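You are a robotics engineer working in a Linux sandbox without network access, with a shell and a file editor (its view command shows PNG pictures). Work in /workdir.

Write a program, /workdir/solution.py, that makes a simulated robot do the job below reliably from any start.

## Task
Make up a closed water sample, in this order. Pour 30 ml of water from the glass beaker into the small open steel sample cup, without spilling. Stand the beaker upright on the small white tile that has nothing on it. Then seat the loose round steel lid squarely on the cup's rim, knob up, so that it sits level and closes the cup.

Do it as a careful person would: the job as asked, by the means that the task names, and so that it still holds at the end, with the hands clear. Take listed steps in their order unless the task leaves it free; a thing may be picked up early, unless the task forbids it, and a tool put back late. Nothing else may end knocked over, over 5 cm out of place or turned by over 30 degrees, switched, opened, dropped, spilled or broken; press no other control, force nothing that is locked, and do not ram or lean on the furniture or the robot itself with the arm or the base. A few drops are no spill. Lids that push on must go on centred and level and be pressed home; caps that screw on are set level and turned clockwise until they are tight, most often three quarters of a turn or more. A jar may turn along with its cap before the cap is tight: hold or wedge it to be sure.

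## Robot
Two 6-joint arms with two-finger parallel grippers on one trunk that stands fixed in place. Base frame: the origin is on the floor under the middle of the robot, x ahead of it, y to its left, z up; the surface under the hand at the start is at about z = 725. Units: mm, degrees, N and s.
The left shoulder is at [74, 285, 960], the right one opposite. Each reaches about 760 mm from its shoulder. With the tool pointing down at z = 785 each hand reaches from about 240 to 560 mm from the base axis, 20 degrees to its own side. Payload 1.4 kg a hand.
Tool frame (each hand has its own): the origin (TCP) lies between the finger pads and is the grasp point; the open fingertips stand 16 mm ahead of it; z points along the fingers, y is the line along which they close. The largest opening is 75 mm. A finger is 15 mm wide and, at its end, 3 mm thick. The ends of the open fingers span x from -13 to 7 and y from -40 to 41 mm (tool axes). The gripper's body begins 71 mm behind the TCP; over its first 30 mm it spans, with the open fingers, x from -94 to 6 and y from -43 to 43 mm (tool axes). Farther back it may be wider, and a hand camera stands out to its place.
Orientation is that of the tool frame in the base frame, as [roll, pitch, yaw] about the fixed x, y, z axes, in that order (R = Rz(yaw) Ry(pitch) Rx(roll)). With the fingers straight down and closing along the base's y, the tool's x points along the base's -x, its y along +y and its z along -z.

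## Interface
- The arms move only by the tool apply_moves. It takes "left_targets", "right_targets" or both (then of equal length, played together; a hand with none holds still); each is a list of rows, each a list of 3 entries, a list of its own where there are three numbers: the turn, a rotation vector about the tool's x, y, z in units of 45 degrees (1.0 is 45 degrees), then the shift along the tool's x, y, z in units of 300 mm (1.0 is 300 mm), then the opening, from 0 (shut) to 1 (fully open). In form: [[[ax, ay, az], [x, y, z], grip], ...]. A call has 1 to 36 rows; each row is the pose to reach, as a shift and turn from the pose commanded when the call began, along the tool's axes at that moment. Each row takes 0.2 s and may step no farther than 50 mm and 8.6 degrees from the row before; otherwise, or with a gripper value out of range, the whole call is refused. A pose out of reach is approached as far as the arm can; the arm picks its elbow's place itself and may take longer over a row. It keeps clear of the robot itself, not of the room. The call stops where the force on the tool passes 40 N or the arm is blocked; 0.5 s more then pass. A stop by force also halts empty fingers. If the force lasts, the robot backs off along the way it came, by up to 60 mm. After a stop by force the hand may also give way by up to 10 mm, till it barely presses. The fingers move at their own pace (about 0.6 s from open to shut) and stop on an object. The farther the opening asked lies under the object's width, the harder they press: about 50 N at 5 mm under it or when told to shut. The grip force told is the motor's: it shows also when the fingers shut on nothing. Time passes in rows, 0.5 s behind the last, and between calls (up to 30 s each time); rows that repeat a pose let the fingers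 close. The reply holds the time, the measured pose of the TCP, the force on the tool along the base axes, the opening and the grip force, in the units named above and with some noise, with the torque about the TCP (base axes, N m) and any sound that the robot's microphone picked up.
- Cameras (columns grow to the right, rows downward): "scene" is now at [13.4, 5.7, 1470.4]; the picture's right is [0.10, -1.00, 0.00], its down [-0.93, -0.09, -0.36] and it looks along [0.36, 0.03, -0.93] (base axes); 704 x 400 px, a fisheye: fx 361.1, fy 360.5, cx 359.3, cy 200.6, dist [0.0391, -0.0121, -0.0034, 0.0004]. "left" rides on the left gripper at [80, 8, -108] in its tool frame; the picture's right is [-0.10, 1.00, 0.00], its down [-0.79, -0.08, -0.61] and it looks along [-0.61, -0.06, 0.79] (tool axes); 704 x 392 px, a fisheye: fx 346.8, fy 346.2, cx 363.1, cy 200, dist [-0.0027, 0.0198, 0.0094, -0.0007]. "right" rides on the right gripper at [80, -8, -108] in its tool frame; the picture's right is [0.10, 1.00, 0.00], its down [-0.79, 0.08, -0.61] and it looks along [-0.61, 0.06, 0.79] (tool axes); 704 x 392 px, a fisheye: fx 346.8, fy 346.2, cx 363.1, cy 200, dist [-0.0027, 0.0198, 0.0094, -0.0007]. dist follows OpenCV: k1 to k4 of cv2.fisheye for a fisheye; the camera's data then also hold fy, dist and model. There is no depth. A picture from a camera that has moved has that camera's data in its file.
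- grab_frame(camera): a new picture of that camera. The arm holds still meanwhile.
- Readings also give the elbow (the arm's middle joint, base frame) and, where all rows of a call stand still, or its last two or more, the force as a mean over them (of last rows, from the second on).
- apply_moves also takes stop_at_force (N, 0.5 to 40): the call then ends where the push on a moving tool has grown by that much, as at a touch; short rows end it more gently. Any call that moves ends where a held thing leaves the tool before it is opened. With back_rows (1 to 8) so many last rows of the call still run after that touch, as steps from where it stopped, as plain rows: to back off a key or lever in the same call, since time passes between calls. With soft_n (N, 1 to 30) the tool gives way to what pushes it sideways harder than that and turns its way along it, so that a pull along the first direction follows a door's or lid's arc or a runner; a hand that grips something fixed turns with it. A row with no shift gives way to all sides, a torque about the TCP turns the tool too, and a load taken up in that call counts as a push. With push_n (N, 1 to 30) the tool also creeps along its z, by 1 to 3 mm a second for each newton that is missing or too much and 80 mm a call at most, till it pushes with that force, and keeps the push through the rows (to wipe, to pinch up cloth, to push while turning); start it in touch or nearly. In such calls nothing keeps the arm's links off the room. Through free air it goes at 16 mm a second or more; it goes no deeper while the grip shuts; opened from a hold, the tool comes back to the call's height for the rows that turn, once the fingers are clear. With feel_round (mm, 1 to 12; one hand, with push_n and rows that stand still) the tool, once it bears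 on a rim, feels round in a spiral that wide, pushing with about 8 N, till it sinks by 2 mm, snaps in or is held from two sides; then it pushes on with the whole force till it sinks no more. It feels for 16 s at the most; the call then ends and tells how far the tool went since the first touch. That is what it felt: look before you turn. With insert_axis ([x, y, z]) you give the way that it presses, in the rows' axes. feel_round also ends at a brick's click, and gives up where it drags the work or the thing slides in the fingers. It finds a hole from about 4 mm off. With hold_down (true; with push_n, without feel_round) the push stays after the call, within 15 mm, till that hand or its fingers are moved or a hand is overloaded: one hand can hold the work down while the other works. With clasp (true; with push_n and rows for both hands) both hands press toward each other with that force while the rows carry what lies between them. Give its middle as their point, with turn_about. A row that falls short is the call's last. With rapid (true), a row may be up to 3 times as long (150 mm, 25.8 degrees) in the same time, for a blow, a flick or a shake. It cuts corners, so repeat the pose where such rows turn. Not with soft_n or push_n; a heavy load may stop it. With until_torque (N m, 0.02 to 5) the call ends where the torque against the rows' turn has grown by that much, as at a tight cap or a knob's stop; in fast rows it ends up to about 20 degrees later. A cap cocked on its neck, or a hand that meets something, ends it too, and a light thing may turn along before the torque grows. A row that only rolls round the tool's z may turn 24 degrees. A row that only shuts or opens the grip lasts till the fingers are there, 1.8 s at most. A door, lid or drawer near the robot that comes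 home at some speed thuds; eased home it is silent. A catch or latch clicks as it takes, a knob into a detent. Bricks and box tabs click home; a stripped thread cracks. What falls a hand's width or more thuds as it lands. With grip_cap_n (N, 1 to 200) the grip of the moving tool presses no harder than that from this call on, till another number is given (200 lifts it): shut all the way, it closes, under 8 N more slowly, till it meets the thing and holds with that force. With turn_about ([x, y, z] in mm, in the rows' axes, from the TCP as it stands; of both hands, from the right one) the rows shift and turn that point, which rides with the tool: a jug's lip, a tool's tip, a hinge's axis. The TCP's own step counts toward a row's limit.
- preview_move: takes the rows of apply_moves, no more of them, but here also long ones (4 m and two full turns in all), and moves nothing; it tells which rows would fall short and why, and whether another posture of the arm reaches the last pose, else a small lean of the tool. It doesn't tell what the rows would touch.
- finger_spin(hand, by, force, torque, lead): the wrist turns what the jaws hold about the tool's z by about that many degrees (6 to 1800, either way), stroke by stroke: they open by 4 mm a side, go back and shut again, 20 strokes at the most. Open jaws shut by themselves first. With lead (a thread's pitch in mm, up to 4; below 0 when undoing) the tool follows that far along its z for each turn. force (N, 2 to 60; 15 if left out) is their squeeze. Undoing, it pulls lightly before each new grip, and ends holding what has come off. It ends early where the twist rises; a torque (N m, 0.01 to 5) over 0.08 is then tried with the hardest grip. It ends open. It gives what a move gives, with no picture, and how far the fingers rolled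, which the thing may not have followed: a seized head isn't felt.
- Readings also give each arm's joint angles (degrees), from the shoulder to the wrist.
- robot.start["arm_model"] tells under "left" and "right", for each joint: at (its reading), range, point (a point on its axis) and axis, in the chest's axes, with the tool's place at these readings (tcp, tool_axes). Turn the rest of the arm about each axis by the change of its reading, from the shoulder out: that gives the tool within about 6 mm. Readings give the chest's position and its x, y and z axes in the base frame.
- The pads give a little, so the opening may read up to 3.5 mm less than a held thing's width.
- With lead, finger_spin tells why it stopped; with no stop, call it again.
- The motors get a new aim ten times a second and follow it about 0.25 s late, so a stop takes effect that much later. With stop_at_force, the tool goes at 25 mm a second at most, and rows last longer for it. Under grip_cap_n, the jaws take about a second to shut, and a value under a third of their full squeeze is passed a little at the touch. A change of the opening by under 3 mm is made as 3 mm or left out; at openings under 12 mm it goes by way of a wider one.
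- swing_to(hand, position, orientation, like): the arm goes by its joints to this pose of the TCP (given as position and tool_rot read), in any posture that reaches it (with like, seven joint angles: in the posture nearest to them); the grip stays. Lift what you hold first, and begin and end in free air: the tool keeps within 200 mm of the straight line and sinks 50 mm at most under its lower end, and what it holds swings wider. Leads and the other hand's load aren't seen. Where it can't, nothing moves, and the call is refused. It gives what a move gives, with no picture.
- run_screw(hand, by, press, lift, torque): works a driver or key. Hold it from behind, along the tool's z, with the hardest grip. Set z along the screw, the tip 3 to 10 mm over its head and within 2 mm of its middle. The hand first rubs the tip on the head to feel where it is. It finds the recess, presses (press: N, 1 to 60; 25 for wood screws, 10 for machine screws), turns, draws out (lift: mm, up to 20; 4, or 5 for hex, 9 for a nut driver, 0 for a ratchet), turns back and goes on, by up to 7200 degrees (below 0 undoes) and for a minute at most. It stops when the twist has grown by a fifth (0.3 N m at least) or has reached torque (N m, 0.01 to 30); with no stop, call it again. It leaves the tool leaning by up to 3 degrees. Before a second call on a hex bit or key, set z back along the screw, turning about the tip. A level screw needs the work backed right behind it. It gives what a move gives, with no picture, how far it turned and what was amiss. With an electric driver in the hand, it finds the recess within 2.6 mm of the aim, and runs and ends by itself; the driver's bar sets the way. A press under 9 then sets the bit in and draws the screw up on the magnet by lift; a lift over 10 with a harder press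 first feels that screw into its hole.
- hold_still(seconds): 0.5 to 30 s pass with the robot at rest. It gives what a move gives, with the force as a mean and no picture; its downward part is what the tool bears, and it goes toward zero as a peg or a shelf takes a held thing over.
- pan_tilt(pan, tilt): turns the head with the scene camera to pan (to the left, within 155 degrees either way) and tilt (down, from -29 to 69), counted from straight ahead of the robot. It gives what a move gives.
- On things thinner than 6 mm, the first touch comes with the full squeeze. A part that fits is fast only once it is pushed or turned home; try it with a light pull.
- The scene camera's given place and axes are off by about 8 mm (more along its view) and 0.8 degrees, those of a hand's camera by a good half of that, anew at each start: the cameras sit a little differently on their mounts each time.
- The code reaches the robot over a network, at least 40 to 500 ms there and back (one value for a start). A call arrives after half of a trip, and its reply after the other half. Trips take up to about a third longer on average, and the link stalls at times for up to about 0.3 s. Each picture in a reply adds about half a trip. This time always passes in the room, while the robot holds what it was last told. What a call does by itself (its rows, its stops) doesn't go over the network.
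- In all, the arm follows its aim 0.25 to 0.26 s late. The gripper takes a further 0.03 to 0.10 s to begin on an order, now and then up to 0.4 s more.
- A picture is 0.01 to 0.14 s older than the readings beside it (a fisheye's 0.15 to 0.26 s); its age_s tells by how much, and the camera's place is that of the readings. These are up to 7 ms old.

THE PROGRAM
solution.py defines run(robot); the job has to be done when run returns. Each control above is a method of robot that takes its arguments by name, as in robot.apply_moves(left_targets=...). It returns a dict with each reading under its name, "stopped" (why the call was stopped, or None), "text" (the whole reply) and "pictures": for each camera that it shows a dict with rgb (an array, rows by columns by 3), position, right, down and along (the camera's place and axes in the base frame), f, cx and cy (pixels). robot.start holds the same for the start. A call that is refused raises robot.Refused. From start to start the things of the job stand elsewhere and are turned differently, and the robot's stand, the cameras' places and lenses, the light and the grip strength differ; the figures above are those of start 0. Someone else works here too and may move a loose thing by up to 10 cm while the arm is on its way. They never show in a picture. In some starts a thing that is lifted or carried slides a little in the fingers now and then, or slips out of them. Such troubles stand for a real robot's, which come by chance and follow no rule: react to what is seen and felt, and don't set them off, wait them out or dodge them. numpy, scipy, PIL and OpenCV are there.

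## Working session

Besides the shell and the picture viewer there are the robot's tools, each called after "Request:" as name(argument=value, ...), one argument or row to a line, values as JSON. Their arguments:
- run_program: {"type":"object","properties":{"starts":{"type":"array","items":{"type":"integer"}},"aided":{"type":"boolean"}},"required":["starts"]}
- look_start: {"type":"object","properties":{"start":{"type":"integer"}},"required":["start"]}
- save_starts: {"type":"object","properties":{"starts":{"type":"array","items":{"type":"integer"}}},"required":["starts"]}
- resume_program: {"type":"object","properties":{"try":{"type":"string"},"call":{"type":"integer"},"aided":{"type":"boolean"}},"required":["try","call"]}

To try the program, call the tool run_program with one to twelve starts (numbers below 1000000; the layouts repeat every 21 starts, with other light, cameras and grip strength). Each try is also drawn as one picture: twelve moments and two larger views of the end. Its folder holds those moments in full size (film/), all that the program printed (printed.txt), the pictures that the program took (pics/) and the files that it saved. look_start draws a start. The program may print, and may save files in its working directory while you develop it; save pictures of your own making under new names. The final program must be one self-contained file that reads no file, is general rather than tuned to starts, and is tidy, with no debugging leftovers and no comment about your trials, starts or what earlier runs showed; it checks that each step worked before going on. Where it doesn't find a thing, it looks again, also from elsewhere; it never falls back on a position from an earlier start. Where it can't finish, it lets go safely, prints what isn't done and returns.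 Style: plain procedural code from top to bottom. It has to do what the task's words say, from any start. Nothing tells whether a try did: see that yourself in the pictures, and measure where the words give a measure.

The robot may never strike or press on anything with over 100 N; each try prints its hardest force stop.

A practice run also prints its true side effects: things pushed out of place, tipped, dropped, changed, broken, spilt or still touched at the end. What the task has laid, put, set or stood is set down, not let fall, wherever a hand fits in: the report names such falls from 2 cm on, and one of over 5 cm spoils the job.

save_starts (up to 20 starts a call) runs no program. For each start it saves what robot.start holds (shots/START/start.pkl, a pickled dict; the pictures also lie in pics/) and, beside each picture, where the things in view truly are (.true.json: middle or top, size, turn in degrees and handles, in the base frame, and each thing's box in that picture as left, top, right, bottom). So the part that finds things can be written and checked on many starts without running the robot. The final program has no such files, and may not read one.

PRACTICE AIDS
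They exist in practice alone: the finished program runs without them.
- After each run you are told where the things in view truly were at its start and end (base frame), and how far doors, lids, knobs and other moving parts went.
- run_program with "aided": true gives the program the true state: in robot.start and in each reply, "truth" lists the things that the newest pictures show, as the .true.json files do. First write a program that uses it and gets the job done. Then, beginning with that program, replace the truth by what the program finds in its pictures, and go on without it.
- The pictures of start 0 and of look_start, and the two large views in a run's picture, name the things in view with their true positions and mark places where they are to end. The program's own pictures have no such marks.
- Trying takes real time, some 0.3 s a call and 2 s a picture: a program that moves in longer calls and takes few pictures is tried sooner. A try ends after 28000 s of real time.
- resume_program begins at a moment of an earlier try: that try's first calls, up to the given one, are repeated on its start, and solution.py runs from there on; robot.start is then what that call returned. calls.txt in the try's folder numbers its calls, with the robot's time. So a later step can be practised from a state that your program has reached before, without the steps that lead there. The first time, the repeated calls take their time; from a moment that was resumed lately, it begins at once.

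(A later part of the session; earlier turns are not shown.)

```bash
cd /workdir; sed -n 720,1100p prog.py; cat wrap.py; cat strip.py; cat ed.py
```

```text
               key=cost)


def turn_beaker(centre, R):
    """Set the beaker down anew, where and turned so that it can be taken for pouring by its spout.

    A beaker too far away to be turned from above is only brought nearer.
    """
    spot, spout = free_spot(centre), azimuth(R[:, 0])
    start, end = radial("left", centre), radial("left", spot)
    by = wrap(end - 25 - POUR_SIDE - spout)
    sides = [side for side in start + np.arange(-100, 101, 10) if abs(abs(wrap(spout - side)) - 90) > 35]
    turning = sorted(sides, key=lambda side: max(abs(side - start), abs(side + by - end)))[:6]
    fetching = sorted(sides, key=lambda side: abs(side - start + 10))[:4]
    plans = [(pitch, side, by) for pitch in (90, 75) for side in turning]
    plans += [(pitch, side, end - 25 - side) for pitch in (45, POUR_PITCH, 60) for side in fetching]
    for pitch, side, by in plans:
        carry = [grasp_pose(at_height(c, BEAKER_H), LEVEL, side + part * by, pitch, up=up)
                 for c, part, up in (((centre + spot) / 2, 0.5, 35), (spot, 1, 35), (spot, 1, 0))]
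        if workable("left", grasp_path(centre, side, pitch) + carry, centre, ["cup"]):
            break
    else:
        raise Trouble("no grasp of the beaker is within reach")
    note('turn to', spot, 'by', by)  #DEV
    standing, R = grasp_beaker(centre, R, side, pitch, 30)
    poses = [(standing + part * (spot - centre) + 30 * UP, R @ turn(part * by * UP)) for part in (0.5, 1)]
    move("left", *[hand_for(ARM["left"]["hold"], *p) for p in poses], step=18, tries=1, within=4)
    check_hold("left")
    set_down("left", *hand_for(ARM["left"]["hold"], standing + spot - centre, R @ turn(by * UP)))


def take_beaker():
    """Take the beaker from the side, its spout ahead and to the right of the fingers; turn it first if need be."""
    for turns in range(4):
        centre, R, clear = see_beaker()
        for toward in azimuth(R[:, 0]) + POUR_SIDE + np.array([0, -5]):
            if ((clear or turns) and -60 < wrap(toward - radial("left", centre)) < 35
                    and workable("left", grasp_path(centre, toward, POUR_PITCH), centre, ["cup"])):
                return grasp_beaker(centre, R, toward, POUR_PITCH, 85)
        turn_beaker(centre, R)
    raise Trouble("the beaker can't be taken for pouring")


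def retake_beaker():
    """Take the beaker with the fingers as near to level as will do, which lets the arm reach farthest."""
    centre, R, _ = see_beaker()
    for pitch in (REACH_PITCH, POUR_PITCH, 60):
        for toward in radial("left", centre) + np.array([0, -25, -50, 25]):
            if workable("left", grasp_path(centre, toward, pitch), centre, ["cup"]):
                return grasp_beaker(centre, R, toward, pitch, 85)
    raise Trouble("no grasp of the beaker is within reach")


# ---------------------------------------------------------------- pouring

def pour_pose(toward, tilt, clear=0):
    """The beaker's pose with its spout over the cup's middle, as low as its wall allows; or drawn clear of that."""
    R = turn(tilt * heading(toward + 90)) @ turn(toward * UP)
    above = np.interp(tilt, [0, 20, 40, 50, 60, 70, 90], [115, 100, 50, 36, 26, 20, 15])
    lip = PLACE["cup"] + (above + clear) * UP - (2 + clear) * heading(toward)
    return lip - (BEAKER_R + SPOUT) * R[:, 0], R


def plan_pour(ways, margins):
    """The first azimuth to pour toward that leaves the arm a margin, and how far clear of the cup that takes."""
    for margin, clear in margins:
        for toward in ways:
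            poses = [pour_pose(toward, *stage) for stage in ((0, 25), (40, 25), (55, clear), (73, clear))]
            if reachable("left", steered(poses), margin):
                note('way', toward, 'margin', margin, 'clear', clear, 'side', held_side(ARM['left']['hold']))  #DEV
                return toward, clear
    raise Trouble("the cup is out of reach for pouring")


def steered(poses):
    """The left hand's poses that give the held beaker these true poses, allowing for the arm's error as last seen."""
    shift, twist = STATE["error"]
    return [hand_for(ARM["left"]["hold"], centre + shift, twist @ R) for centre, R in poses]


def steer(poses, **how):
    move("left", *steered(poses), **how)


def sight(view, span, lean=0):
    """Fit the cup or tile and the held beaker in the right camera's picture, and learn the left arm's error.

    Returns the camera, levelled on the cup or tile, and the beaker's pose in that frame.
    """
    cam = look("right")
    view["seen"], _ = follow(cam, view["kind"], view["seen"], view["R"], 4, tilt=0.01)
    cam = levelled(cam, view["seen"], view["R"], PLACE[view["kind"]])
    shift, twist = STATE["error"]
    read, turned = carried("left")
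    for span, lean in ((span, lean), (span + 12, 4)):
        centre, R, quality = track(cam, beaker_shape, read - shift, twist.T @ turned, span, lean, tilt=1 + lean)
        note('  sight', centre, 'tilt %.1f' % np.degrees(np.arccos(R[2, 2])), 'error', read - centre, turn_of(between(R[:, 2], turned[:, 2])), '%.2f' % quality)  #DEV
        if quality > 0.25 and gripping("left"):
            STATE["error"] = read - centre, between(R[:, 2], turned[:, 2])
            return cam, centre, R
    raise Trouble("the beaker isn't where the fingers should hold it")


def aim_spout(view, toward):
    """Tip the beaker to well short of pouring, and learn from there exactly where its spout is."""
    steer([pour_pose(toward, 20, 25), pour_pose(toward, 38, 25)], step=15, tries=1, within=4)
    sight(view, 30, 4)
    votes = 0
    for tilt, clear in ((43, 8), (46, 4), (48, 2)):
        steer([pour_pose(toward, tilt, clear)], step=8, tries=1, within=3)
        votes = votes + spout_votes(*sight(view, clear + 2, 2.5))
    spout, lead = verdict(votes)
    if abs(spout) < 32 and lead > 0.05:
        centre, R = ARM["left"]["hold"]
        ARM["left"]["hold"] = centre, R @ turn(spout * UP)


def trickle(view, toward, clear, tilt):
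    """Tip the beaker little by little, slower as the cup fills, till the sample is about to be full.

    Each step takes out only a part of the spout's offset, since the soft arm overshoots a full correction.
    """
    step = astray = 0
    while astray < 10 and tilt < (84 if STATE["poured"] else 76):
        cam, centre, R = sight(view, 4)
        before, seen = STATE["poured"], water_in_cup(cam, STATE["poured"])
        poured = STATE["poured"] = seen or before + ML_PER_DEGREE * step * (before > 0)
        goal, tipped = pour_pose(toward, tilt, clear)
        offset, twist, gain = centre - goal, turn_of(R @ tipped.T), max(poured - before, 0)
        note('TILT', tilt, 'poured', poured, 'lip off', offset, twist)  #DEV
        if poured + gain > SAMPLE - 1:
            return tilt
        astray = 0 if norm(offset) < 9 and norm(twist) < 3 else astray + 1
        step = 0 if astray else np.clip(0.1 + 0.06 * (SAMPLE - poured) - 0.2 * gain, 0, 1.5)
        tilt += step
        goal, tipped = pour_pose(toward, tilt, clear)
        steer([(goal + 0.6 * offset, turn(0.7 * twist) @ tipped)], step=5)
    raise Trouble("the spout doesn't stay over the cup" if astray else "the cup doesn't fill")


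def pour():
    if not ARM["left"]["hold"]:
        take_beaker()
    set_grip("right", 0)
    for _ in range(3):
        expected, ways = PLACE["cup"], radial("left", PLACE["cup"]) + np.array([-85, -75, -95, -105, -65])
        toward, _ = plan_pour(ways, ((40, 0), (20, 0), (20, 6), (20, 11), (10, 11), (0, 11)))
        steer([pour_pose(toward, 0, 25)], step=15, tries=1, within=5)
        view = watch("cup", PLACE["cup"], toward + np.array([50, 62, 38, 75, 25]), 230)
        if norm(PLACE["cup"] - expected) < 35:
            break
        park("right")
    else:
        raise Trouble("the cup doesn't stay in one place")
    check_hold("left")
    tilt = 48
    try:
        aim_spout(view, toward)
        toward, clear = plan_pour(toward + np.array([0, -12, 12]), ((6, 0), (6, 6), (6, 11), (0, 14)))
        for _ in range(3):
            steer([pour_pose(toward, tilt, clear)], step=5)
            tilt = trickle(view, toward, clear, tilt) - 3
            steer([pour_pose(toward, tilt - 3, clear + 2), pour_pose(toward, tilt - 8, clear + 5)], step=10)
            wait(2)
            STATE["poured"] = water_in_cup(sight(view, 8)[0], STATE["poured"]) or STATE["poured"]
            note('RESULT', STATE['poured'])  #DEV
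            if STATE["poured"] > SAMPLE - 2:
                break
    finally:
        steer([pour_pose(toward, t, 20) for t in (tilt - 12, 20, 0)], step=12)
    water_in_cup(sight(view, 12, 4)[0], STATE["poured"])  #DEV
    if STATE["poured"] < SAMPLE - 3:
        raise Trouble(f"the cup shows only {STATE['poured']:.0f} ml")


# ---------------------------------------------------------------- standing the beaker

def stand_pose(spot, toward, gap):
    """The held beaker's pose that far over a spot, with the fingers toward that azimuth."""
    return spot + (BEAKER_H + gap) * UP, turn((toward + held_side(ARM["left"]["hold"])) * UP)


def plan_stand():
    """Choose a spot as near the tile's middle as the arm reaches with ease, and the azimuth to come from.

    With the tile out of reach the beaker is put back, to be taken anew in a grasp that reaches farther.
    """
    axes = turn(YAW["tile"] * UP)[:, :2]
    near = -np.sign(unit(PLACE["tile"] - SHOULDER["left"]) @ axes)
    for part, margin in ((0.1, 30), (0.3, 25), (0.5, 20), (0.65, 16), (0.8, 12)):
        spot = PLACE["tile"] + axes @ (part * near * (TILE_HALF - BEAKER_R))
        toward = radial("left", spot)
        if reachable("left", steered([stand_pose(spot, toward, gap) for gap in (25, 0)]), margin):
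            note('stand', part, spot)  #DEV
            return spot, toward
    put_back("left")
    raise Trouble("the tile is out of reach")


def stand_beaker():
    if not ARM["left"]["hold"]:
        retake_beaker()
    park("left")
    check_hold("left")
    set_grip("right", 0)
    sides = radial("right", PLACE["tile"]) + np.array([195, 180, 210])
    view = watch("tile", PLACE["tile"] + 30 * (UP + heading(sides[0])), sides, 330)
    for gap, span, lean, within in ((50, 32, 4, 4), (25, 10, 2.5, 2), (9, 6, 2.5, 2)):
        spot, toward = plan_stand()
        steer([stand_pose(spot, toward, gap)], step=15, tries=2, within=within)
        _, centre, R = sight(view, span, lean)
        note('   spot off', centre - stand_pose(spot, toward, gap)[0])  #DEV
    for _ in range(3):
        press_down("left", 2.5, push_n=3)
        _, centre, R = sight(view, 6)
        if centre[2] < PLACE["tile"][2] + BEAKER_H + 7:
            break
    else:
        raise Trouble("the beaker doesn't come down on the tile")
    let_go("left", 20 * UP - 55 * heading(toward))
    park("left")
    cam = look("right")
    view["seen"], _ = follow(cam, "tile", view["seen"], view["R"], 6, tilt=0.01)
    cam = levelled(cam, view["seen"], view["R"], PLACE["tile"])
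    PLACE["beaker"], _ = follow(cam, "beaker", centre, between(R[:, 2], UP) @ R, 12)
    if (np.abs((PLACE["beaker"] - PLACE["tile"]) @ turn(YAW["tile"] * UP))[:2] > TILE_HALF - BEAKER_R).any():
        raise Trouble("the beaker stands over the tile's edge")


# ---------------------------------------------------------------- the lid

def knob_pose(centre, R, toward, pitch, up=0):
    T = between(UP, R[:, 2]) @ pointing(toward, pitch)
    return centre + (KNOB_H + up) * R[:, 2] - T @ [0, 0, 11], T


def plan_knob(centre, pitch):
    """The azimuth from which fingers with this pitch can come down on a knob there; or None."""
    others = ["beaker"] + ["cup"] * bool(norm((centre - PLACE["cup"])[:2]) > 45)
    for toward in radial("right", centre) + np.array([0, 25, -25, 50, -50]):
        if workable("right", [knob_pose(centre, LEVEL, toward, pitch, up) for up in (100, 40, -5)], centre, others):
            return toward
    return None


def take_lid(centre, R):
    """Grasp the lid's knob, steering by the right camera, and lift it."""
    for pitch in (62, 72, 82, 92, 104, 116, 52):
        toward = plan_knob(centre, pitch)
        if toward is not None and plan_knob(PLACE["cup"], pitch) is not None:
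            break
    else:
        raise Trouble("the lid is out of reach")
    note('knob', toward, pitch)  #DEV
    for up, span in ((45, 16), (14, 6), (2, 5)):
        move("right", knob_pose(centre, R, toward, pitch, up), step=12, tries=2)
        centre, R = follow(look("right"), "lid", centre, R, span, 2.5, tilt=2)
    move("right", knob_pose(centre, R, toward, pitch), step=10, tries=2)
    STATE["knob pitch"] = pitch
    pick_up("right", centre, R, BENCH + 115 - centre[2])


def lay_lid():
    """Centre the held lid over the cup, lower it into the mouth and let go. Returns the cup's pose as last seen."""
    for height in (75, 95, 110):
        expected, toward = PLACE["cup"], plan_knob(PLACE["cup"], STATE["knob pitch"])
        if toward is None:
            raise Trouble("the cup is out of reach")
        spin = turn((toward + held_side(ARM["right"]["hold"])) * UP)
        move("right", hand_for(ARM["right"]["hold"], expected + height * UP, spin), step=20, tries=1, within=4)
        check_hold("right")
        found = find(masked(look("right"), ring(*carried("right"), LID_R)[0]), "cup")
        if found and norm(PLACE["cup"] - expected) < 30:
            break
    else:
        raise lost("cup")
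    cup, upright = found[0], between(UP, found[1][:, 2])
    for up in (40, 20):
        goal = hand_for(ARM["right"]["hold"], cup + up * upright[:, 2], upright @ spin)
        move("right", goal, step=10, tries=2, within=1.5)
        cam = look("right")
        lid = follow(cam, "lid", *carried("right"), 6)
        ARM["right"]["hold"] = hold_of(pose("right"), *lid)
        cup, upright = follow(masked(cam, ring(*lid, LID_R)[0]), "cup", cup, upright, 6, tilt=0.5)
    for up in (10, 5):
        goal = hand_for(ARM["right"]["hold"], cup + up * upright[:, 2], upright @ spin)
        move("right", goal, step=3, tries=3, within=0.8)
        look("right")  #DEV
    let_go("right", 45 * UP)
    return cup, upright


def close_cup():
    if not ARM["right"]["hold"]:
        set_grip("right", 1)
        take_lid(*look_down("right"))
    cup, upright = lay_lid()
    centre, R = follow(look("right"), "lid", cup, upright, 12, 4)
    lean, off = norm(turn_of(between(upright[:, 2], R[:, 2]))), norm(((centre - cup) @ upright)[:2])
    note('SEAT lean', lean, 'off', (centre - cup) @ upright)  #DEV
    if lean > 2.2 or off > 8:
        raise Trouble(f"the lid leans by {lean:.0f} degrees and lies {off:.0f} mm off the cup's middle")


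# ---------------------------------------------------------------- the job

def regroup():
    """Clear the hands away, with what they still hold, and look over the bench for the things that are lost."""
    for hand in ("right", "left"):
        if ARM[hand]["grip"] == 0 and not gripping(hand):
            let_go(hand, 0)
        park(hand)
        if not ARM[hand]["hold"]:
            calibrate(hand)
    survey()


def attempt(step):
    """Try a step of the job a few times, regrouping after each trouble. Tells whether it worked."""
    for retry in range(5):
        try:
            if retry or LOST:
                regroup()
            step()
            return True
        except (Trouble, STATE["robot"].Refused) as trouble:
            print(f"{step.__name__}: {trouble}")
            note('TROUBLE', trouble)  #DEV
    return False


def run(robot):
    STATE.update(robot=robot, reply=robot.start, poured=0, error=(0, LEVEL))
    PLACE.clear()
    LOST.update(SHAPE)
    for hand in PARK:
        ARM[hand] = {"grip": 1, "hold": None, "mount": np.zeros(3), "mount quality": 0}
    steps = [(pour, "pour the sample"), (stand_beaker, "stand the beaker on the tile"),
             (close_cup, "seat the lid on the cup")]
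    while steps and attempt(steps[0][0]):
        steps.pop(0)
    for hand in ("right", "left"):
        try:
            if ARM[hand]["hold"] and gripping(hand):
                put_back(hand)
            park(hand)
        except (Trouble, robot.Refused) as trouble:
            print(f"clearing the {hand} hand: {trouble}")
    if steps:
        print("Not done: " + "; ".join(words for _, words in steps))
    else:
        print(f"Done: {STATE['poured']:.0f} ml in the closed cup, the beaker on the tile.")
import sys; sys.path.insert(0,'/workdir')
import pickle, traceback, time, numpy as np
import prog
np.set_printoptions(precision=1,suppress=True,linewidth=200)
MAIN=None
NAMES={'lab beaker':'beaker','steel sample cup':'cup','flat cup lid':'lid','small white tile':'tile'}
class Proxy:
    def __init__(s,r):
        s.r=r; s.start=r.start; s.Refused=r.Refused; s.log=[]; s.last=r.start; s.f=open('notes.txt','w'); s.n=0; s.seen={}
    def note(s,*a):
        print(*[round(float(x),1) if isinstance(x,(float,np.floating)) else x for x in a],file=s.f,flush=True)
        if s.log: s.log[-1]['notes'].append(a)
    def changed(s,t):
        v=(t['centre'],t['tilt'],t['yaw']); c=s.seen.get(t['name'])!=v; s.seen[t['name']]=v; return c
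    def __getattr__(s,name):
        def call(**k):
            r=getattr(s.r,name)(**k); s.n+=1
            if name=='grab_frame':
                c=k['camera']; fr=sys._getframe(2)
                s.log.append(dict(tag=fr.f_code.co_name,cam=c,pic=r['pictures'][c],r={k:v for k,v in s.last.items() if k!='pictures'},truth=r.get('truth'),notes=[],
                    arm=pickle.loads(pickle.dumps(prog.ARM)),place=dict(prog.PLACE),view=dict(fr.f_locals.get('view',{})),poured=prog.STATE.get('poured'),
                    loc={k:v for k,v in fr.f_locals.items() if isinstance(v,(int,float,str,np.ndarray,tuple,np.floating))}))
                t=' '.join(f"{NAMES[t['name']]}={t['centre']}/{t['tilt']}/{t['yaw']:.0f}" for t in (r.get('truth') or []) if t['name'] in NAMES and s.changed(t)).replace('.0','').replace(', ',',')
                print(f"#{len(s.log)-1} call {s.n} t={s.last['time']} {c} {fr.f_code.co_name} | {t}",file=s.f,flush=True)
            elif name!='preview_move': s.last=r
            return r
        return call
def run(robot):
    p=Proxy(robot); prog.note=p.note; t=time.time()
    try: (MAIN or prog.run)(p)
    except Exception: traceback.print_exc(limit=-3,file=sys.stdout)
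    finally:
        pickle.dump(p.log,open('log.pkl','wb')); print('real %.0f s'%(time.time()-t))
import re
src=open('/workdir/prog.py').read()
out=''.join(l for l in src.splitlines(True) if not l.rstrip().endswith('#DEV'))
out=re.sub(r'\n{4,}','\n\n\n',out)
open('/workdir/final.py','w').write(out)
print(len(out.splitlines()),'lines; longest',max(map(len,out.splitlines())))
import sys
def sub(a,b,n=1):
    s=open('/workdir/prog.py').read()
    assert s.count(a)>=1,('missing',a[:60])
    assert n==0 or s.count(a)==n,('count',s.count(a),a[:60])
    open('/workdir/prog.py','w').write(s.replace(a,b))
def func(name,new):
    import re
    s=open('/workdir/prog.py').read()
    m=re.search(r'^def '+name+r'\(.*?(?=^\n\n(?:def |# ---|class )|\Z)',s,re.S|re.M)
    assert m,name
    open('/workdir/prog.py','w').write(s[:m.start()]+new.strip('\n')+'\n'+s[m.end():])
```

```bash
cd /workdir; cp wrap.py solution.py; cp prog.py prog_027.py
```

```text
(no output)
```

Request:
run_program(
  starts=[15,12,14,1,17,20],
  aided=true,
)

```text
start 15: the program ran to its end; ended at 368 s after 333 calls; force stops 0; side effects: none; picture: runs/027_start15/film.png
truly, at the start (base frame, mm): lab beaker middle [343.0, 171.0, 772.0], turned 158.0 degrees; steel sample cup middle [241.0, -90.0, 746.0], turned 66.0 degrees; small white tile middle [463.0, -61.0, 728.0], turned -90.0 degrees; flat cup lid middle [206.0, -237.0, 737.0], turned 76.0 degrees; sixth sample cup rim top [241.0, -90.0, 766.0], turned -49.0 degrees; watch glass middle [490.0, -310.0, 730.0], turned -90.0 degrees; test tube middle [465.0, -462.0, 804.0], turned 161.0 degrees; test tube middle [466.0, -493.0, 804.0], turned 161.0 degrees; test tube middle [500.0, -491.0, 804.0], turned 147.0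 degrees; test tube middle [468.0, -523.0, 804.0], turned 161.0 degrees
truly, at the end (base frame, mm): lab beaker middle [468.0, -67.0, 778.0], turned 85.0 degrees; steel sample cup middle [241.0, -90.0, 746.0], turned 66.0 degrees; small white tile middle [463.0, -61.0, 728.0], turned -90.0 degrees; flat cup lid middle [205.0, -235.0, 737.0], turned 77.0 degrees; sixth sample cup rim top [241.0, -90.0, 766.0], turned -49.0 degrees; test tube middle [465.0, -462.0, 804.0], turned 161.0 degrees; test tube middle [466.0, -493.0, 804.0], turned 161.0 degrees; test tube middle [468.0, -523.0, 804.0], turned 161.0 degrees; test tube middle [500.0, -491.0, 804.0], turned 147.0 degrees; test tube middle [475.0, -583.0, 804.0], turned 110.0 degrees; test tube middle [506.0, -551.0, 804.0], turned 111.0 degrees; test tube rack middle [490.0, -540.0, 762.0], turned -87.0 degrees; test tube middle [507.0, -611.0, 804.0], turned 147.0 degrees; watch glass middle [490.0, -310.0, 730.0], turned -90.0 degrees; napkin pack middle [569.0, 373.0, 776.0], turned -81.0 degrees
truly, parts that move: hot plate dial turns from 0 (shut) to 270 (open) degrees: 0 at the start, 0 to 0 on the way, 0 at the end; lab balance tare button slides from 0 (shut) to 2 (open) mm: -0 at the start, -0 to -0 on the way, -0 at the end; lab balance side door slides from 0 (shut) to 108 (open) mm: 0 at the start, 0 to 0 on the way, 0 at the end
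close_cup: the cup isn't where it was
close_cup: the hand's camera doesn't show the cup
close_cup: the hand's camera doesn't show the cup
close_cup: the hand's camera doesn't show the cup
close_cup: the hand's camera doesn't show the cup
Not done: seat the lid on the cup
real 1292 s

start 12: the program ran to its end; ended at 544 s after 436 calls; force stops 0; side effects: none; picture: runs/027_start12/film.png
truly, at the start (base frame, mm): lab beaker middle [650.0, 163.0, 772.0], turned 151.0 degrees; steel sample cup middle [387.0, 9.0, 746.0], turned 91.0 degrees; small white tile middle [672.0, -80.0, 728.0], turned -103.0 degrees; flat cup lid middle [420.0, -239.0, 737.0], turned -17.0 degrees; sixth sample cup rim top [387.0, 9.0, 766.0], turned -24.0 degrees; test tube middle [665.0, -413.0, 804.0], turned 161.0 degrees; watch glass middle [690.0, -260.0, 730.0], turned -90.0 degrees; test tube middle [666.0, -443.0, 804.0], turned 161.0 degrees
truly, at the end (base frame, mm): lab beaker middle [664.0, -24.0, 778.0], turned 118.0 degrees; steel sample cup middle [386.0, 7.0, 746.0], turned 91.0 degrees; small white tile middle [672.0, -80.0, 728.0], turned -103.0 degrees; flat cup lid middle [385.0, 6.0, 776.0], turned 18.0 degrees; sixth sample cup rim top [386.0, 7.0, 766.0], turned -24.0 degrees
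truly, parts that move: hot plate dial turns from 0 (shut) to 270 (open) degrees: 0 at the start, 0 to 0 on the way, 0 at the end; top drawer slides from 0 (shut) to 455 (open) mm: 0 at the start, 0 to 0 on the way, 0 at the end; lab balance tare button slides from 0 (shut) to 2 (open) mm: -0 at the start, -0 to -0 on the way, -0 at the end; second drawer slides from 0 (shut) to 455 (open) mm: 0 at the start, 0 to 0 on the way, 0 at the end
pour: the beaker isn't where it was
stand_beaker: the tile is out of reach
stand_beaker: the beaker isn't where it was
close_cup: the lid leans by 3 degrees and lies 2 mm off the cup's middle
Done: 30 ml in the closed cup, the beaker on the tile.
real 1605 s

start 14: the program ran to its end; ended at 349 s after 268 calls; force stops 0; side effects: none; picture: runs/027_start14/film.png
truly, at the start (base frame, mm): lab beaker middle [433.0, 158.0, 772.0], turned -111.0 degrees; steel sample cup middle [298.0, -60.0, 746.0], turned 144.0 degrees; small white tile middle [596.0, -53.0, 728.0], turned 101.0 degrees; flat cup lid middle [421.0, -241.0, 737.0], turned 143.0 degrees; sixth sample cup rim top [298.0, -60.0, 766.0], turned 29.0 degrees; test tube middle [565.0, -413.0, 804.0], turned 161.0 degrees; watch glass middle [590.0, -260.0, 730.0], turned -90.0 degrees; test tube middle [566.0, -443.0, 804.0], turned 161.0 degrees; test tube middle [568.0, -473.0, 804.0], turned 161.0 degrees; test tube middle [600.0, -441.0, 804.0], turned 147.0 degrees; top drawer middle [501.0, -325.0, 616.0], slid to 0.0 (shut 0.0, open 455.0); test tube middle [606.0, -501.0, 804.0], turned 111.0 degrees; test tube rack middle [590.0, -490.0, 762.0], turned -87.0 degrees; test tube middle [575.0, -533.0, 804.0], turned 110.0 degrees
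truly, at the end (base frame, mm): lab beaker middle [597.0, -51.0, 778.0], turned 91.0 degrees; steel sample cup middle [298.0, -60.0, 746.0], turned 144.0 degrees; small white tile middle [596.0, -53.0, 728.0], turned 101.0 degrees; flat cup lid middle [297.0, -60.0, 776.0], turned 178.0 degrees; sixth sample cup rim top [298.0, -60.0, 766.0], turned 29.0 degrees; test tube middle [565.0, -413.0, 804.0], turned 161.0 degrees; test tube middle [566.0, -443.0, 804.0], turned 161.0 degrees; test tube middle [568.0, -473.0, 804.0], turned 161.0 degrees; test tube middle [575.0, -533.0, 804.0], turned 110.0 degrees; test tube middle [600.0, -441.0, 804.0], turned 147.0 degrees; test tube middle [606.0, -501.0, 804.0], turned 111.0 degrees; test tube rack middle [590.0, -490.0, 762.0], turned -87.0 degrees; test tube middle [607.0, -561.0, 804.0], turned 147.0 degrees
truly, parts that move: top drawer slides from 0 (shut) to 455 (open) mm: 0 at the start, 0 to 0 on the way, 0 at the end; second drawer slides from 0 (shut) to 455 (open) mm: 0 at the start, 0 to 0 on the way, 0 at the end; lab balance tare button slides from 0 (shut) to 2 (open) mm: -0 at the start, -0 to -0 on the way, -0 at the end
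pour: the left arm was stopped: stopped in row 9 (left hand): the held thing left the tool; the commanded pose is now the measured one
Done: 32 ml in the closed cup, the beaker on the tile.
real 1119 s

start 1: the program ran to its end; ended at 330 s after 311 calls; force stops 0; side effects: none; picture: runs/027_start1/film.png
truly, at the start (base frame, mm): lab beaker middle [494.0, 205.0, 772.0], turned -107.0 degrees; steel sample cup middle [439.0, 44.0, 746.0], turned -56.0 degrees; small white tile middle [685.0, 3.0, 728.0], turned -87.0 degrees; flat cup lid middle [431.0, -223.0, 737.0], turned 128.0 degrees; sixth sample cup rim top [439.0, 44.0, 766.0], turned -171.0 degrees
truly, at the end (base frame, mm): lab beaker middle [690.0, 4.0, 778.0], turned 98.0 degrees; steel sample cup middle [438.0, 42.0, 746.0], turned -57.0 degrees; small white tile middle [685.0, 3.0, 728.0], turned -87.0 degrees; flat cup lid middle [437.0, 41.0, 776.0], turned 157.0 degrees; sixth sample cup rim top [438.0, 42.0, 766.0], turned -172.0 degrees
truly, parts that move: top drawer slides from 0 (shut) to 455 (open) mm: 0 at the start, 0 to 0 on the way, 0 at the end; lab balance tare button slides from 0 (shut) to 2 (open) mm: -0 at the start, -0 to -0 on the way, -0 at the end; lab balance side door slides from 0 (shut) to 108 (open) mm: 0 at the start, 0 to 0 on the way, 0 at the end; second drawer slides from 0 (shut) to 455 (open) mm: 0 at the start, 0 to 0 on the way, 0 at the end; third drawer slides from 0 (shut) to 455 (open) mm: 0 at the start, 0 to 0 on the way, 0 at the end
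close_cup: the lid leans by 3 degrees and lies 0 mm off the cup's middle
Done: 29 ml in the closed cup, the beaker on the tile.
real 1230 s

start 17: the program ran to its end; ended at 427 s after 411 calls; force stops 0; side effects: none; picture: runs/027_start17/film.png
truly, at the start (base frame, mm): lab beaker middle [438.0, 251.0, 772.0], turned 153.0 degrees; steel sample cup middle [352.0, 78.0, 746.0], turned -31.0 degrees; small white tile middle [638.0, -41.0, 728.0], turned 83.0 degrees; flat cup lid middle [528.0, -245.0, 737.0], turned 156.0 degrees; sixth sample cup rim top [352.0, 78.0, 766.0], turned -146.0 degrees; watch glass middle [640.0, -210.0, 730.0], turned -90.0 degrees; test tube middle [615.0, -363.0, 804.0], turned 161.0 degrees; test tube middle [616.0, -393.0, 804.0], turned 161.0 degrees
truly, at the end (base frame, mm): lab beaker middle [642.0, -42.0, 778.0], turned 100.0 degrees; steel sample cup middle [343.0, 67.0, 746.0], turned -34.0 degrees; small white tile middle [638.0, -41.0, 728.0], turned 83.0 degrees; flat cup lid middle [344.0, 66.0, 778.0], turned -152.0 degrees; sixth sample cup rim top [343.0, 67.0, 766.0], turned -149.0 degrees; test tube middle [616.0, -393.0, 804.0], turned 161.0 degrees; test tube middle [618.0, -423.0, 804.0], turned 161.0 degrees; test tube middle [615.0, -363.0, 804.0], turned 161.0 degrees; test tube middle [625.0, -483.0, 804.0], turned 110.0 degrees; test tube middle [650.0, -391.0, 804.0], turned 147.0 degrees; test tube middle [656.0, -451.0, 804.0], turned 111.0 degrees
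truly, parts that move: top drawer slides from 0 (shut) to 455 (open) mm: 0 at the start, 0 to 0 on the way, 0 at the end; lab balance tare button slides from 0 (shut) to 2 (open) mm: -0 at the start, -0 to -0 on the way, -0 at the end; second drawer slides from 0 (shut) to 455 (open) mm: 0 at the start, 0 to 0 on the way, 0 at the end; centrifuge speed knob turns from 0 (shut) to 270 (open) degrees: 0 at the start, 0 to 0 on the way, 0 at the end
close_cup: the lid leans by 5 degrees and lies 6 mm off the cup's middle
close_cup: the lid leans by 4 degrees and lies 3 mm off the cup's middle
close_cup: the lid leans by 4 degrees and lies 4 mm off the cup's middle
close_cup: the lid leans by 5 degrees and lies 5 mm off the cup's middle
close_cup: the lid leans by 4 degrees and lies 3 mm off the cup's middle
Not done: seat the lid on the cup
real 1413 s

start 20: the program ran to its end; ended at 652 s after 437 calls; force stops 0; side effects: none; picture: runs/027_start20/film.png
truly, at the start (base frame, mm): lab beaker middle [392.0, 169.0, 772.0], turned 28.0 degrees; steel sample cup middle [351.0, 65.0, 746.0], turned -15.0 degrees; small white tile middle [573.0, -59.0, 728.0], turned -101.0 degrees; flat cup lid middle [342.0, -251.0, 737.0], turned 44.0 degrees; sixth sample cup rim top [351.0, 65.0, 766.0], turned -130.0 degrees; watch glass middle [590.0, -310.0, 730.0], turned -90.0 degrees; test tube middle [565.0, -463.0, 804.0], turned 161.0 degrees
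truly, at the end (base frame, mm): lab beaker middle [578.0, -55.0, 778.0], turned 92.0 degrees; steel sample cup middle [348.0, 56.0, 746.0], turned -22.0 degrees; small white tile middle [573.0, -59.0, 728.0], turned -101.0 degrees; flat cup lid middle [348.0, 55.0, 776.0], turned 76.0 degrees; sixth sample cup rim top [348.0, 56.0, 766.0], turned -137.0 degrees; test tube middle [565.0, -463.0, 804.0], turned 161.0 degrees; test tube middle [566.0, -493.0, 804.0], turned 161.0 degrees; test tube middle [568.0, -523.0, 804.0], turned 161.0 degrees; test tube middle [600.0, -491.0, 804.0], turned 147.0 degrees; test tube middle [575.0, -583.0, 804.0], turned 110.0 degrees; test tube middle [606.0, -551.0, 804.0], turned 111.0 degrees; test tube rack middle [590.0, -540.0, 762.0], turned -87.0 degrees; test tube middle [607.0, -611.0, 804.0], turned 147.0 degrees
truly, parts that move: lab balance tare button slides from 0 (shut) to 2 (open) mm: -0 at the start, -0 to -0 on the way, -0 at the end; top drawer slides from 0 (shut) to 455 (open) mm: 0 at the start, 0 to 0 on the way, 0 at the end; hot plate dial turns from 0 (shut) to 270 (open) degrees: 0 at the start, 0 to 0 on the way, 0 at the end; second drawer slides from 0 (shut) to 455 (open) mm: 0 at the start, 0 to 0 on the way, 0 at the end
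close_cup: the lid leans by 3 degrees and lies 1 mm off the cup's middle
close_cup: the lid leans by 4 degrees and lies 1 mm off the cup's middle
close_cup: the lid leans by 4 degrees and lies 2 mm off the cup's middle
close_cup: the lid leans by 4 degrees and lies 2 mm off the cup's middle
Done: 28 ml in the closed cup, the beaker on the tile.
real 1807 s
```

```bash
cd /workdir; cat t_lid.py; python3 t_lid.py 027 | head -120; for s in 15 12 14 1 17 20; do echo == $s; grep -E 'RESULT|SEAT|TROUBLE|SHORT|^way|^grasp|^turn to|^knob|^stand' runs/027_start$s/notes.txt | cut -c1-200; done
```

```text
import numpy as np, data,sys
np.set_printoptions(precision=1,suppress=True,linewidth=170)
for pat in sys.argv[1:]:
  last=None;line=''
  for e in data.logs(pat):
    if e['tag'] not in('lay_lid','close_cup'): continue
    T=e['T']
    if 'lid' in T and 'cup' in T:
        d=np.array(T['lid']['centre'])-T['cup']['centre']-[0,0,30]
        line+=' | %s %d,%d,%d/%d'%(e['id'].split('#')[1],*d,T['lid']['tilt'])
    if e['tag']=='close_cup': print(e['id'].split('#')[0],line); line=''
027.1  | 87 -2,1,76/1 | 88 -2,-2,36/1 | 89 0,-1,18/0 | 90 -1,-1,5/0 | 91 1,-2,2/1 | 92 0,-1,2/3
027.1  | 101 -2,3,74/2 | 102 -2,1,37/0 | 103 -1,0,19/0 | 104 0,0,9/0 | 105 -1,-1,2/0 | 106 -1,-1,0/0
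027.12  | 94 -5,-7,76/2 | 95 -1,-1,38/1 | 96 0,0,19/0 | 97 -1,-1,7/0 | 98 0,-2,3/0 | 99 0,-1,2/3
027.12  | 108 -2,0,75/2 | 109 1,-2,40/0 | 110 0,-2,18/0 | 111 -2,-1,6/0 | 112 -1,-1,4/0 | 113 -1,-1,0/0
027.14  | 76 -1,1,75/2 | 77 -2,-1,37/1 | 78 -1,-1,19/0 | 79 -1,-1,6/1 | 80 -1,0,2/0 | 81 -1,0,0/0
027.17  | 69 23,21,74/2 | 70 -2,4,36/2 | 73 1,4,75/1 | 75 -2,3,91/2 | 77 -2,4,107/2 | 81 16,-2,76/1 | 83 15,-2,92/2 | 85 14,-1,109/2 | 89 17,-1,75/1 | 91 14,-3,89/2 | 93 13,-2,103/3 | 97 17,0,76/0 | 99 14,-3,90/2 | 101 13,-2,103/2 | 61 3,1,65/4 | 62 0,1,36/1 | 63 0,-1,17/1 | 64 2,-2,5/0 | 65 5,3,3/1 | 66 4,2,2/4
027.17  | 75 4,7,64/5 | 76 -1,1,36/1 | 77 0,0,18/1 | 78 0,-2,4/0 | 79 2,0,3/1 | 80 1,0,2/4
027.17  | 89 2,10,67/3 | 90 1,0,37/1 | 91 1,0,19/1 | 92 2,1,6/0 | 93 2,2,2/0 | 94 1,1,2/4
027.17  | 103 5,5,66/6 | 104 1,3,36/1 | 105 2,-1,17/1 | 106 0,-2,5/1 | 107 2,2,3/1 | 108 2,2,2/4
027.17  | 117 6,9,66/5 | 118 -1,3,36/1 | 119 1,0,19/2 | 120 1,-1,7/1 | 121 2,0,3/1 | 122 1,-1,2/4
027.20  | 64 3,2,70/1 | 65 -2,-1,35/1 | 66 0,-1,19/0 | 67 1,0,7/1 | 68 1,-1,3/0 | 69 1,0,2/3
027.20  | 78 1,6,69/2 | 79 0,-3,37/1 | 80 0,-2,17/0 | 81 1,-1,8/1 | 82 1,-1,3/1 | 83 1,-1,2/3
027.20  | 92 1,3,68/2 | 93 -1,-1,40/1 | 94 1,-1,18/1 | 95 1,-1,8/1 | 96 3,-2,3/0 | 97 2,-1,2/4
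027.20  | 106 1,3,74/1 | 107 0,-2,37/1 | 108 0,-4,17/1 | 109 2,-1,7/1 | 110 3,1,3/1 | 111 2,1,2/4
027.20  | 120 1,3,70/2 | 121 1,-2,36/1 | 122 1,0,19/1 | 123 0,0,5/1 | 124 1,-1,0/1 | 125 0,-1,0/0
== 15
turn to [324.4  55.7 814.2] by -98.6
grasp 15.3 90 rel 40.0
grasp -65.0 34 rel -21.5
way -150.2 margin 10 clear 11 side -55.1
way -138.2 margin 0 clear 14 side -61.0
RESULT 19.2
RESULT 30.0
stand 0.1 [488.2 -48.6 731. ]
stand 0.1 [488.2 -48.6 731. ]
stand 0.1 [488.2 -48.6 731. ]
knob 2.3 116
TROUBLE the cup isn't where it was
TROUBLE the hand's camera doesn't show the cup
SHORT row 1 (row 1: joint 4 at its end (1 is at the shoulder); short by 5.0 mm and 0.0 degrees)
TROUBLE the hand's camera doesn't show the cup
SHORT row 1 (row 1: joint 4 at its end (1 is at the shoulder); short by 8.0 mm and 0.0 degrees)
TROUBLE the hand's camera doesn't show the cup
SHORT row 1 (row 1: joint 4 at its end (1 is at the shoulder); short by 6.0 mm and 0.0 degrees)
TROUBLE the hand's camera doesn't show the cup
SHORT row 1 (row 1: joint 4 at its end (1 is at the shoulder); short by 6.0 mm and 0.0 degrees)
== 12
turn to [489.6 204.9 802.9] by -15.0
grasp -22.5 45 rel -10.0
TROUBLE the beaker isn't where it was
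grasp 8.9 34 rel 20.8
way -124.5 margin 40 clear 0 side -54.9
way -124.5 margin 6 clear 0 side -46.9
RESULT 29.9
stand 0.8 [640.1 -22.9 731. ]
TROUBLE the tile is out of reach
TROUBLE the beaker isn't where it was
grasp -11.6 25 rel 0.0
stand 0.7 [640.  -30.3 731. ]
stand 0.8 [636.9 -19.  731. ]
stand 0.8 [636.9 -19.  731. ]
knob 9.6 62
SEAT lean 2.9 off [-0.1 -1.7  3.3]
TROUBLE the lid leans by 3 degrees and lies 2 mm off the cup's middle
knob 43.2 62
SEAT lean 0.4 off [-0.3 -1.1  1.7]
== 14
turn to [426.1 159.4 813.2] by -175.1
grasp 69.0 90 rel 90.0
grasp -40.9 34 rel -19.1
TROUBLE the left arm was stopped: stopped in row 9 (left hand): the held thing left the tool; the commanded pose is now the measured one
grasp -37.0 34 rel -15.2
way -141.1 margin 40 clear 0 side -55.1
way -141.1 margin 6 clear 0 side -63.1
RESULT 32.4
stand 0.1 [592.9 -47.4 731. ]
stand 0.1 [592.9 -47.4 731. ]
stand 0.1 [592.9 -47.4 731. ]
knob 9.7 62
SEAT lean 0.4 off [-1.9 -0.5  2.1]
== 1
turn to [498.1 197.5 819.5] by -163.1
grasp 66.8 90 rel 80.0
grasp -31.2 34 rel -18.5
way -120.4 margin 40 clear 0 side -54.9
way -120.4 margin 6 clear 0 side -58.8
RESULT 26.1
RESULT 27.9
RESULT 29.2
stand 0.1 [679.5   7.  731. ]
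stand 0.1 [679.5   7.  731. ]
stand 0.1 [679.5   7.  731. ]
knob 12.0 62
SEAT lean 3.1 off [ 0.3 -0.3  4.3]
TROUBLE the lid leans by 3 degrees and lies 0 mm off the cup's middle
knob 42.2 62
SEAT lean 0.3 off [-1.   0.7  3.2]
== 17
grasp 24.0 34 rel 30.6
way -121.3 margin 40 clear 0 side -49.9
way -121.3 margin 6 clear 0 side -49.9
RESULT 26.3
RESULT 28.7
stand 0.3 [641.7 -14.1 731. ]
stand 0.1 [646.7 -29.  731. ]
stand 0.1 [646.7 -29.  731. ]
knob 7.0 62
SEAT lean 4.8 off [3.4 4.6 6.4]
TROUBLE the lid leans by 5 degrees and lies 6 mm off the cup's middle
knob 54.1 62
SEAT lean 3.9 off [1.8 2.5 5.9]
TROUBLE the lid leans by 4 degrees and lies 3 mm off the cup's middle
knob 54.1 62
SEAT lean 4.1 off [1.8 3.3 4.9]
TROUBLE the lid leans by 4 degrees and lies 4 mm off the cup's middle
knob 54.3 62
SEAT lean 4.5 off [2.7 4.6 5.1]
TROUBLE the lid leans by 5 degrees and lies 5 mm off the cup's middle
knob 54.3 62
SEAT lean 4.0 off [1.5 2.2 4.6]
TROUBLE the lid leans by 4 degrees and lies 3 mm off the cup's middle
== 20
turn to [401.  163.5 818.5] by 50.0
grasp -21.8 90 rel 0.0
grasp -51.1 34 rel -29.3
way -121.7 margin 40 clear 0 side -54.8
way -121.7 margin 6 clear 0 side -54.8
RESULT 28.5
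stand 0.1 [578.4 -59.6 731. ]
stand 0.1 [578.4 -59.6 731. ]
stand 0.1 [578.4 -59.6 731. ]
knob 9.3 62
SEAT lean 3.5 off [1.1 0.3 4.1]
TROUBLE the lid leans by 3 degrees and lies 1 mm off the cup's middle
knob 51.3 62
SEAT lean 4.1 off [ 1.  -0.2  4.6]
TROUBLE the lid leans by 4 degrees and lies 1 mm off the cup's middle
knob 51.1 62
SEAT lean 4.5 off [ 2.2 -0.5  5.6]
TROUBLE the lid leans by 4 degrees and lies 2 mm off the cup's middle
knob 50.7 62
SEAT lean 4.4 off [2.4 0.8 5.8]
TROUBLE the lid leans by 4 degrees and lies 2 mm off the cup's middle
knob 51.0 62
SEAT lean 0.6 off [ 1.9 -0.6  2.6]
```

```bash
cd /workdir; cat sheet.py; grep -n -A22 '^#61 ' runs/027_start17/notes.txt | cut -c1-190; python3 sheet.py 027.15 "i>=64 and i<=75" 3 0.6 "(0,0,704,392)"
```

```text
import cv2,numpy as np,pickle,sys,glob
def sheet(ims,out,cols=2,scale=1):
    ims=[cv2.resize(i,None,fx=scale,fy=scale,interpolation=cv2.INTER_AREA if scale<1 else cv2.INTER_CUBIC) if scale!=1 else i for i in ims]
    H=max(i.shape[0] for i in ims);W=max(i.shape[1] for i in ims)
    ims=[cv2.copyMakeBorder(i,0,H-i.shape[0],0,W-i.shape[1],cv2.BORDER_CONSTANT) for i in ims]
    while len(ims)%cols: ims.append(np.zeros_like(ims[0]))
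    cv2.imwrite(out,np.vstack([np.hstack(ims[i:i+cols]) for i in range(0,len(ims),cols)]))
def lab(im,t):
    im=np.ascontiguousarray(im); cv2.putText(im,t,(4,14),0,.45,(0,255,255),1); return im
if __name__=='__main__':
    d=glob.glob(f'/workdir/runs/{sys.argv[1]}*')[0]
    L=pickle.load(open(d+'/log.pkl','rb'))
    sel=sys.argv[2] if len(sys.argv)>2 else 'True'
    crop=eval(sys.argv[5]) if len(sys.argv)>5 else None
    ims=[]
    for i,e in enumerate(L):
        if eval(sel,dict(i=i,cam=e['cam'],tag=e['tag'])):
            im=e['pic']['rgb'][:,:,::-1]
            if crop: im=im[crop[1]:crop[3],crop[0]:crop[2]]
            sc=float(sys.argv[4]) if len(sys.argv)>4 else 1
            im=cv2.resize(np.ascontiguousarray(im),None,fx=sc,fy=sc,interpolation=cv2.INTER_AREA if sc<1 else cv2.INTER_CUBIC)
            ims.append(lab(im,f"{i} {e['cam']} {e['tag']}"))
    sheet(ims,'/workdir/view/s.png',int(sys.argv[3]) if len(sys.argv)>3 else 2)
298:#61 call 175 t=187.9 right lay_lid | 
299-find cup [347.2  96.  776.1] [ 4.1 -0.5  0. ] 0.72
300-   move right [345.   87.1 841.7] err [0.3 0.5 0.7] [-0.2 -0.1  0.1] F [0.1, -1.3, -2.0] w 9.9
301-#62 call 179 t=192.7 right lay_lid | lid=[352,79,812]/1/-155
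302-  follow lid [347.1  93.2 815.1] [ 4.6 -0.7  0. ] 0.60
303-  follow cup [347.4  93.7 777.5] [ 4.1 -0.7  0. ] 0.87
304-   move right [344.8  85.9 823.5] err [0.4 0.8 2.6] [ 0.2 -0.2  0.2] F [-2.7, -2.7, 0.5] w 10.2
305-#63 call 183 t=195.6 right lay_lid | lid=[352,77,793]/1/-155
306-  follow lid [346.5  90.2 795.4] [3.7 0.1 0. ] 0.55
307-  follow cup [347.1  93.3 775.3] [ 4.1 -0.7  0. ] 0.63
308-   move right [344.5  87.2 810.7] err [0.9 2.  2. ] [ 0.4 -0.1  0.1] F [-1.9, -1.7, 0.0] w 10.2
309-#64 call 188 t=199.9 right lay_lid | lid=[354,76,781]/0/-155
310-   move right [344.6  87.6 805.7] err [-1.9 -2.1 -1. ] [-0.5  0.5  0. ] F [1.0, 0.8, 0.8] w 10.2
311-#65 call 193 t=203.5 right lay_lid | lid=[357,81,779]/1/-154
312-#66 call 196 t=207.4 right close_cup | lid=[356,80,778]/4/-154
313-  follow lid [350.4  97.4 782. ] [ 6.2 -5.1  0. ] 0.75
314-SEAT lean 4.8 off [3.4 4.6 6.4]
315-TROUBLE the lid leans by 5 degrees and lies 6 mm off the cup's middle
316-   move right [ 250. -430. 1000.] err [ 0.  -1.7 -0.1] [-1.1  0.8 -0.2] F [-2.9, 2.5, -2.7] w 74.9
317-#67 call 199 t=214.5 right calibrate | 
318-mount right [ 0.2 -0.  -0.2] 0.86
319-   move left [ 250.  430. 1000.] err [2.3 0.9 1.6] [ 0.4 -0.3 -0. ] F [-4.9, -1.1, -3.6] w 74.9
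320-#68 call 201 t=215.7 left calibrate | Traceback (most recent call last):
  File "/workdir/sheet.py", line 11, in <module>
    d=glob.glob(f'/workdir/runs/{sys.argv[1]}*')[0]
      ~~~~~~~~~~~~~~~~~~~~~~~~~~~~~~~~~~~~~~~~~~^^^
IndexError: list index out of range
```

```bash
cd /workdir; python3 sheet.py 027_start15 "i in (67,68,69,70,73,75)" 3 0.7; cp view/s.png view/s1.png;  python3 sheet.py 027_start17 "i in (60,63,64,65,66,80)" 3 1.6 "(200,40,520,300)"; for s in 1 12 14 17 20; do grep -B1 -E '^#[0-9]+ .*lay_lid' runs/027_start$s/notes.txt | grep move | cut -c1-140 | head -10; done
```

```text
   move right [435.3  38.7 832.1] err [0.  2.1 3. ] [ 0.2 -0.3  0.1] F [-1.9, -1.1, 2.4] w 9.9
   move right [436.6  37.9 811.7] err [-0.3  0.7  0.6] [-0.   0.2  0.1] F [0.3, 0.3, 1.0] w 9.9
   move right [436.4  37.9 801.4] err [0.7 0.7 2.5] [ 0.1 -0.3  0.1] F [1.6, 1.7, 0.6] w 9.8
   move right [436.3  38.  796.4] err [-0.1  0.9  0.5] [0.3 0.1 0.2] F [0.3, -0.2, 1.0] w 9.8
   move right [432.5  35.9 830.5] err [ 0.  -0.5  1.6] [-0.1 -0.1  0. ] F [-3.1, -1.6, -0.5] w 10.0
   move right [433.7  35.2 810.2] err [ 0.2  0.4 -0. ] [ 0.   0.1 -0.1] F [-2.9, -2.2, 1.7] w 10.0
   move right [433.9  34.8 799.2] err [-0.4  0.1 -0.5] [ 0.2 -0.1 -0.2] F [-1.7, -1.2, 2.1] w 10.0
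   move right [433.9  34.9 794.2] err [0.5 0.2 0.7] [-0.  -0.1  0. ] F [-3.4, -1.5, 1.0] w 10.0
   move right [385.    4.9 829.3] err [ 0.2 -0.6 -0.1] [ 0.   0.  -0.1] F [-0.2, -1.8, 0.8] w 9.9
   move right [384.6   4.7 809.9] err [-0.5 -0.4 -0.3] [-0.1  0.   0. ] F [0.3, 0.2, 0.9] w 9.9
   move right [384.8   4.3 799.7] err [-0.1  0.1  1.4] [ 0.  -0.   0.1] F [-0.6, -1.8, 0.3] w 9.9
   move right [384.8   4.1 794.7] err [-0.2  0.2  1.1] [ 0.1 -0.1  0. ] F [0.7, 1.3, 0.4] w 9.9
   move right [384.    0.8 830.1] err [-1.3 -0.7 -0.4] [-0.1 -0.  -0. ] F [-2.3, -2.4, -0.9] w 9.9
   move right [383.9   2.3 809.4] err [-0.2  0.1  0.8] [ 0.1  0.4 -0.1] F [0.2, 0.6, 2.4] w 9.9
   move right [383.1   2.7 799.6] err [0.2 0.5 2.4] [-0.1 -0.4  0.1] F [-1.8, 0.4, 0.4] w 9.9
   move right [383.    2.5 794.6] err [ 0.3 -0.3 -0.2] [-0.1  0.2  0. ] F [1.8, 0.2, 0.5] w 9.9
   move right [291.4 -65.7 828.8] err [1.2 0.7 2. ] [ 0.  -0.4  0.1] F [-3.0, -3.3, 0.3] w 10.6
   move right [291.7 -65.7 808.5] err [-0.3  1.   0.1] [-0.2  0.   0.1] F [-0.2, -0.7, 1.6] w 10.6
   move right [292.6 -65.6 797.4] err [0.5 0.2 1.5] [ 0.1 -0.1  0. ] F [5.1, 3.5, -2.6] w 10.6
   move right [292.4 -65.5 792.5] err [0.5 0.4 1.1] [ 0.  -0.1 -0.1] F [-0.9, -0.6, 0.7] w 10.6
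   move right [345.   87.1 841.7] err [0.3 0.5 0.7] [-0.2 -0.1  0.1] F [0.1, -1.3, -2.0] w 9.9
   move right [344.8  85.9 823.5] err [0.4 0.8 2.6] [ 0.2 -0.2  0.2] F [-2.7, -2.7, 0.5] w 10.2
   move right [344.5  87.2 810.7] err [0.9 2.  2. ] [ 0.4 -0.1  0.1] F [-1.9, -1.7, 0.0] w 10.2
   move right [344.6  87.6 805.7] err [-1.9 -2.1 -1. ] [-0.5  0.5  0. ] F [1.0, 0.8, 0.8] w 10.2
   move right [342.   85.6 838.9] err [0.1 0.7 0.3] [-0.1 -0.2 -0. ] F [2.7, 5.4, -0.8] w 10.2
   move right [343.5  84.6 821.4] err [0.8 0.7 1.9] [ 0.2 -0.3  0.1] F [-2.7, -4.4, -0.2] w 10.2
   move right [343.2  84.6 809.1] err [0.9 1.5 2.2] [ 0.2 -0.1 -0.2] F [-1.3, -2.1, -1.1] w 10.2
   move right [343.3  85.  804.1] err [-0.5 -0.1 -0.5] [ 0.1 -0.2  0.1] F [-2.9, -4.2, 0.8] w 10.2
   move right [339.3  78.1 837.7] err [-0.1  0.7  0.2] [-0.   0.2 -0.2] F [2.0, 4.6, -1.4] w 10.2
   move right [338.6  77.7 820.3] err [0.4 0.1 1. ] [-0.1 -0.1 -0.1] F [0.0, 0.3, 1.5] w 10.2
   move right [347.3  64.8 836. ] err [1.3 0.9 3.6] [ 0.1 -0.2 -0. ] F [-1.8, -0.9, 0.0] w 10.4
   move right [348.4  64.6 815.6] err [ 0.5 -0.  -0.4] [ 0.1  0.1 -0.2] F [-0.5, -0.1, 1.2] w 10.4
   move right [348.2  65.1 805.2] err [-0.4  0.1  0.9] [-0.1  0.1 -0.1] F [-0.1, 1.0, -0.2] w 10.0
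   move right [348.3  65.2 800.2] err [0.1 0.1 0.4] [0.1 0.  0.2] F [-0.8, -0.1, 2.1] w 10.0
   move right [350.9  63.1 837. ] err [0.3 1.  2.1] [ 0.2 -0.2  0.1] F [0.3, 1.2, 1.3] w 10.0
   move right [350.8  63.6 817.1] err [0.  0.2 1.4] [ 0.   0.1 -0.2] F [-2.9, -3.5, 1.5] w 10.0
   move right [350.5  64.1 806.6] err [-0.9 -0.   0.1] [-0.  -0.2  0.3] F [1.3, 2.2, -0.6] w 10.0
   move right [350.6  64.2 801.6] err [-0.6 -0.4  0.5] [-0.3  0.3 -0.1] F [0.4, 0.1, 0.7] w 10.0
   move right [348.4  58.6 836.2] err [ 0.5 -0.6 -0.3] [-0.2  0.  -0.1] F [-0.5, 0.7, 1.4] w 10.0
   move right [348.6  59.6 815.4] err [-0.8  0.2  1. ] [-0.1 -0.2 -0.1] F [2.7, 3.3, 1.2] w 10.0
```

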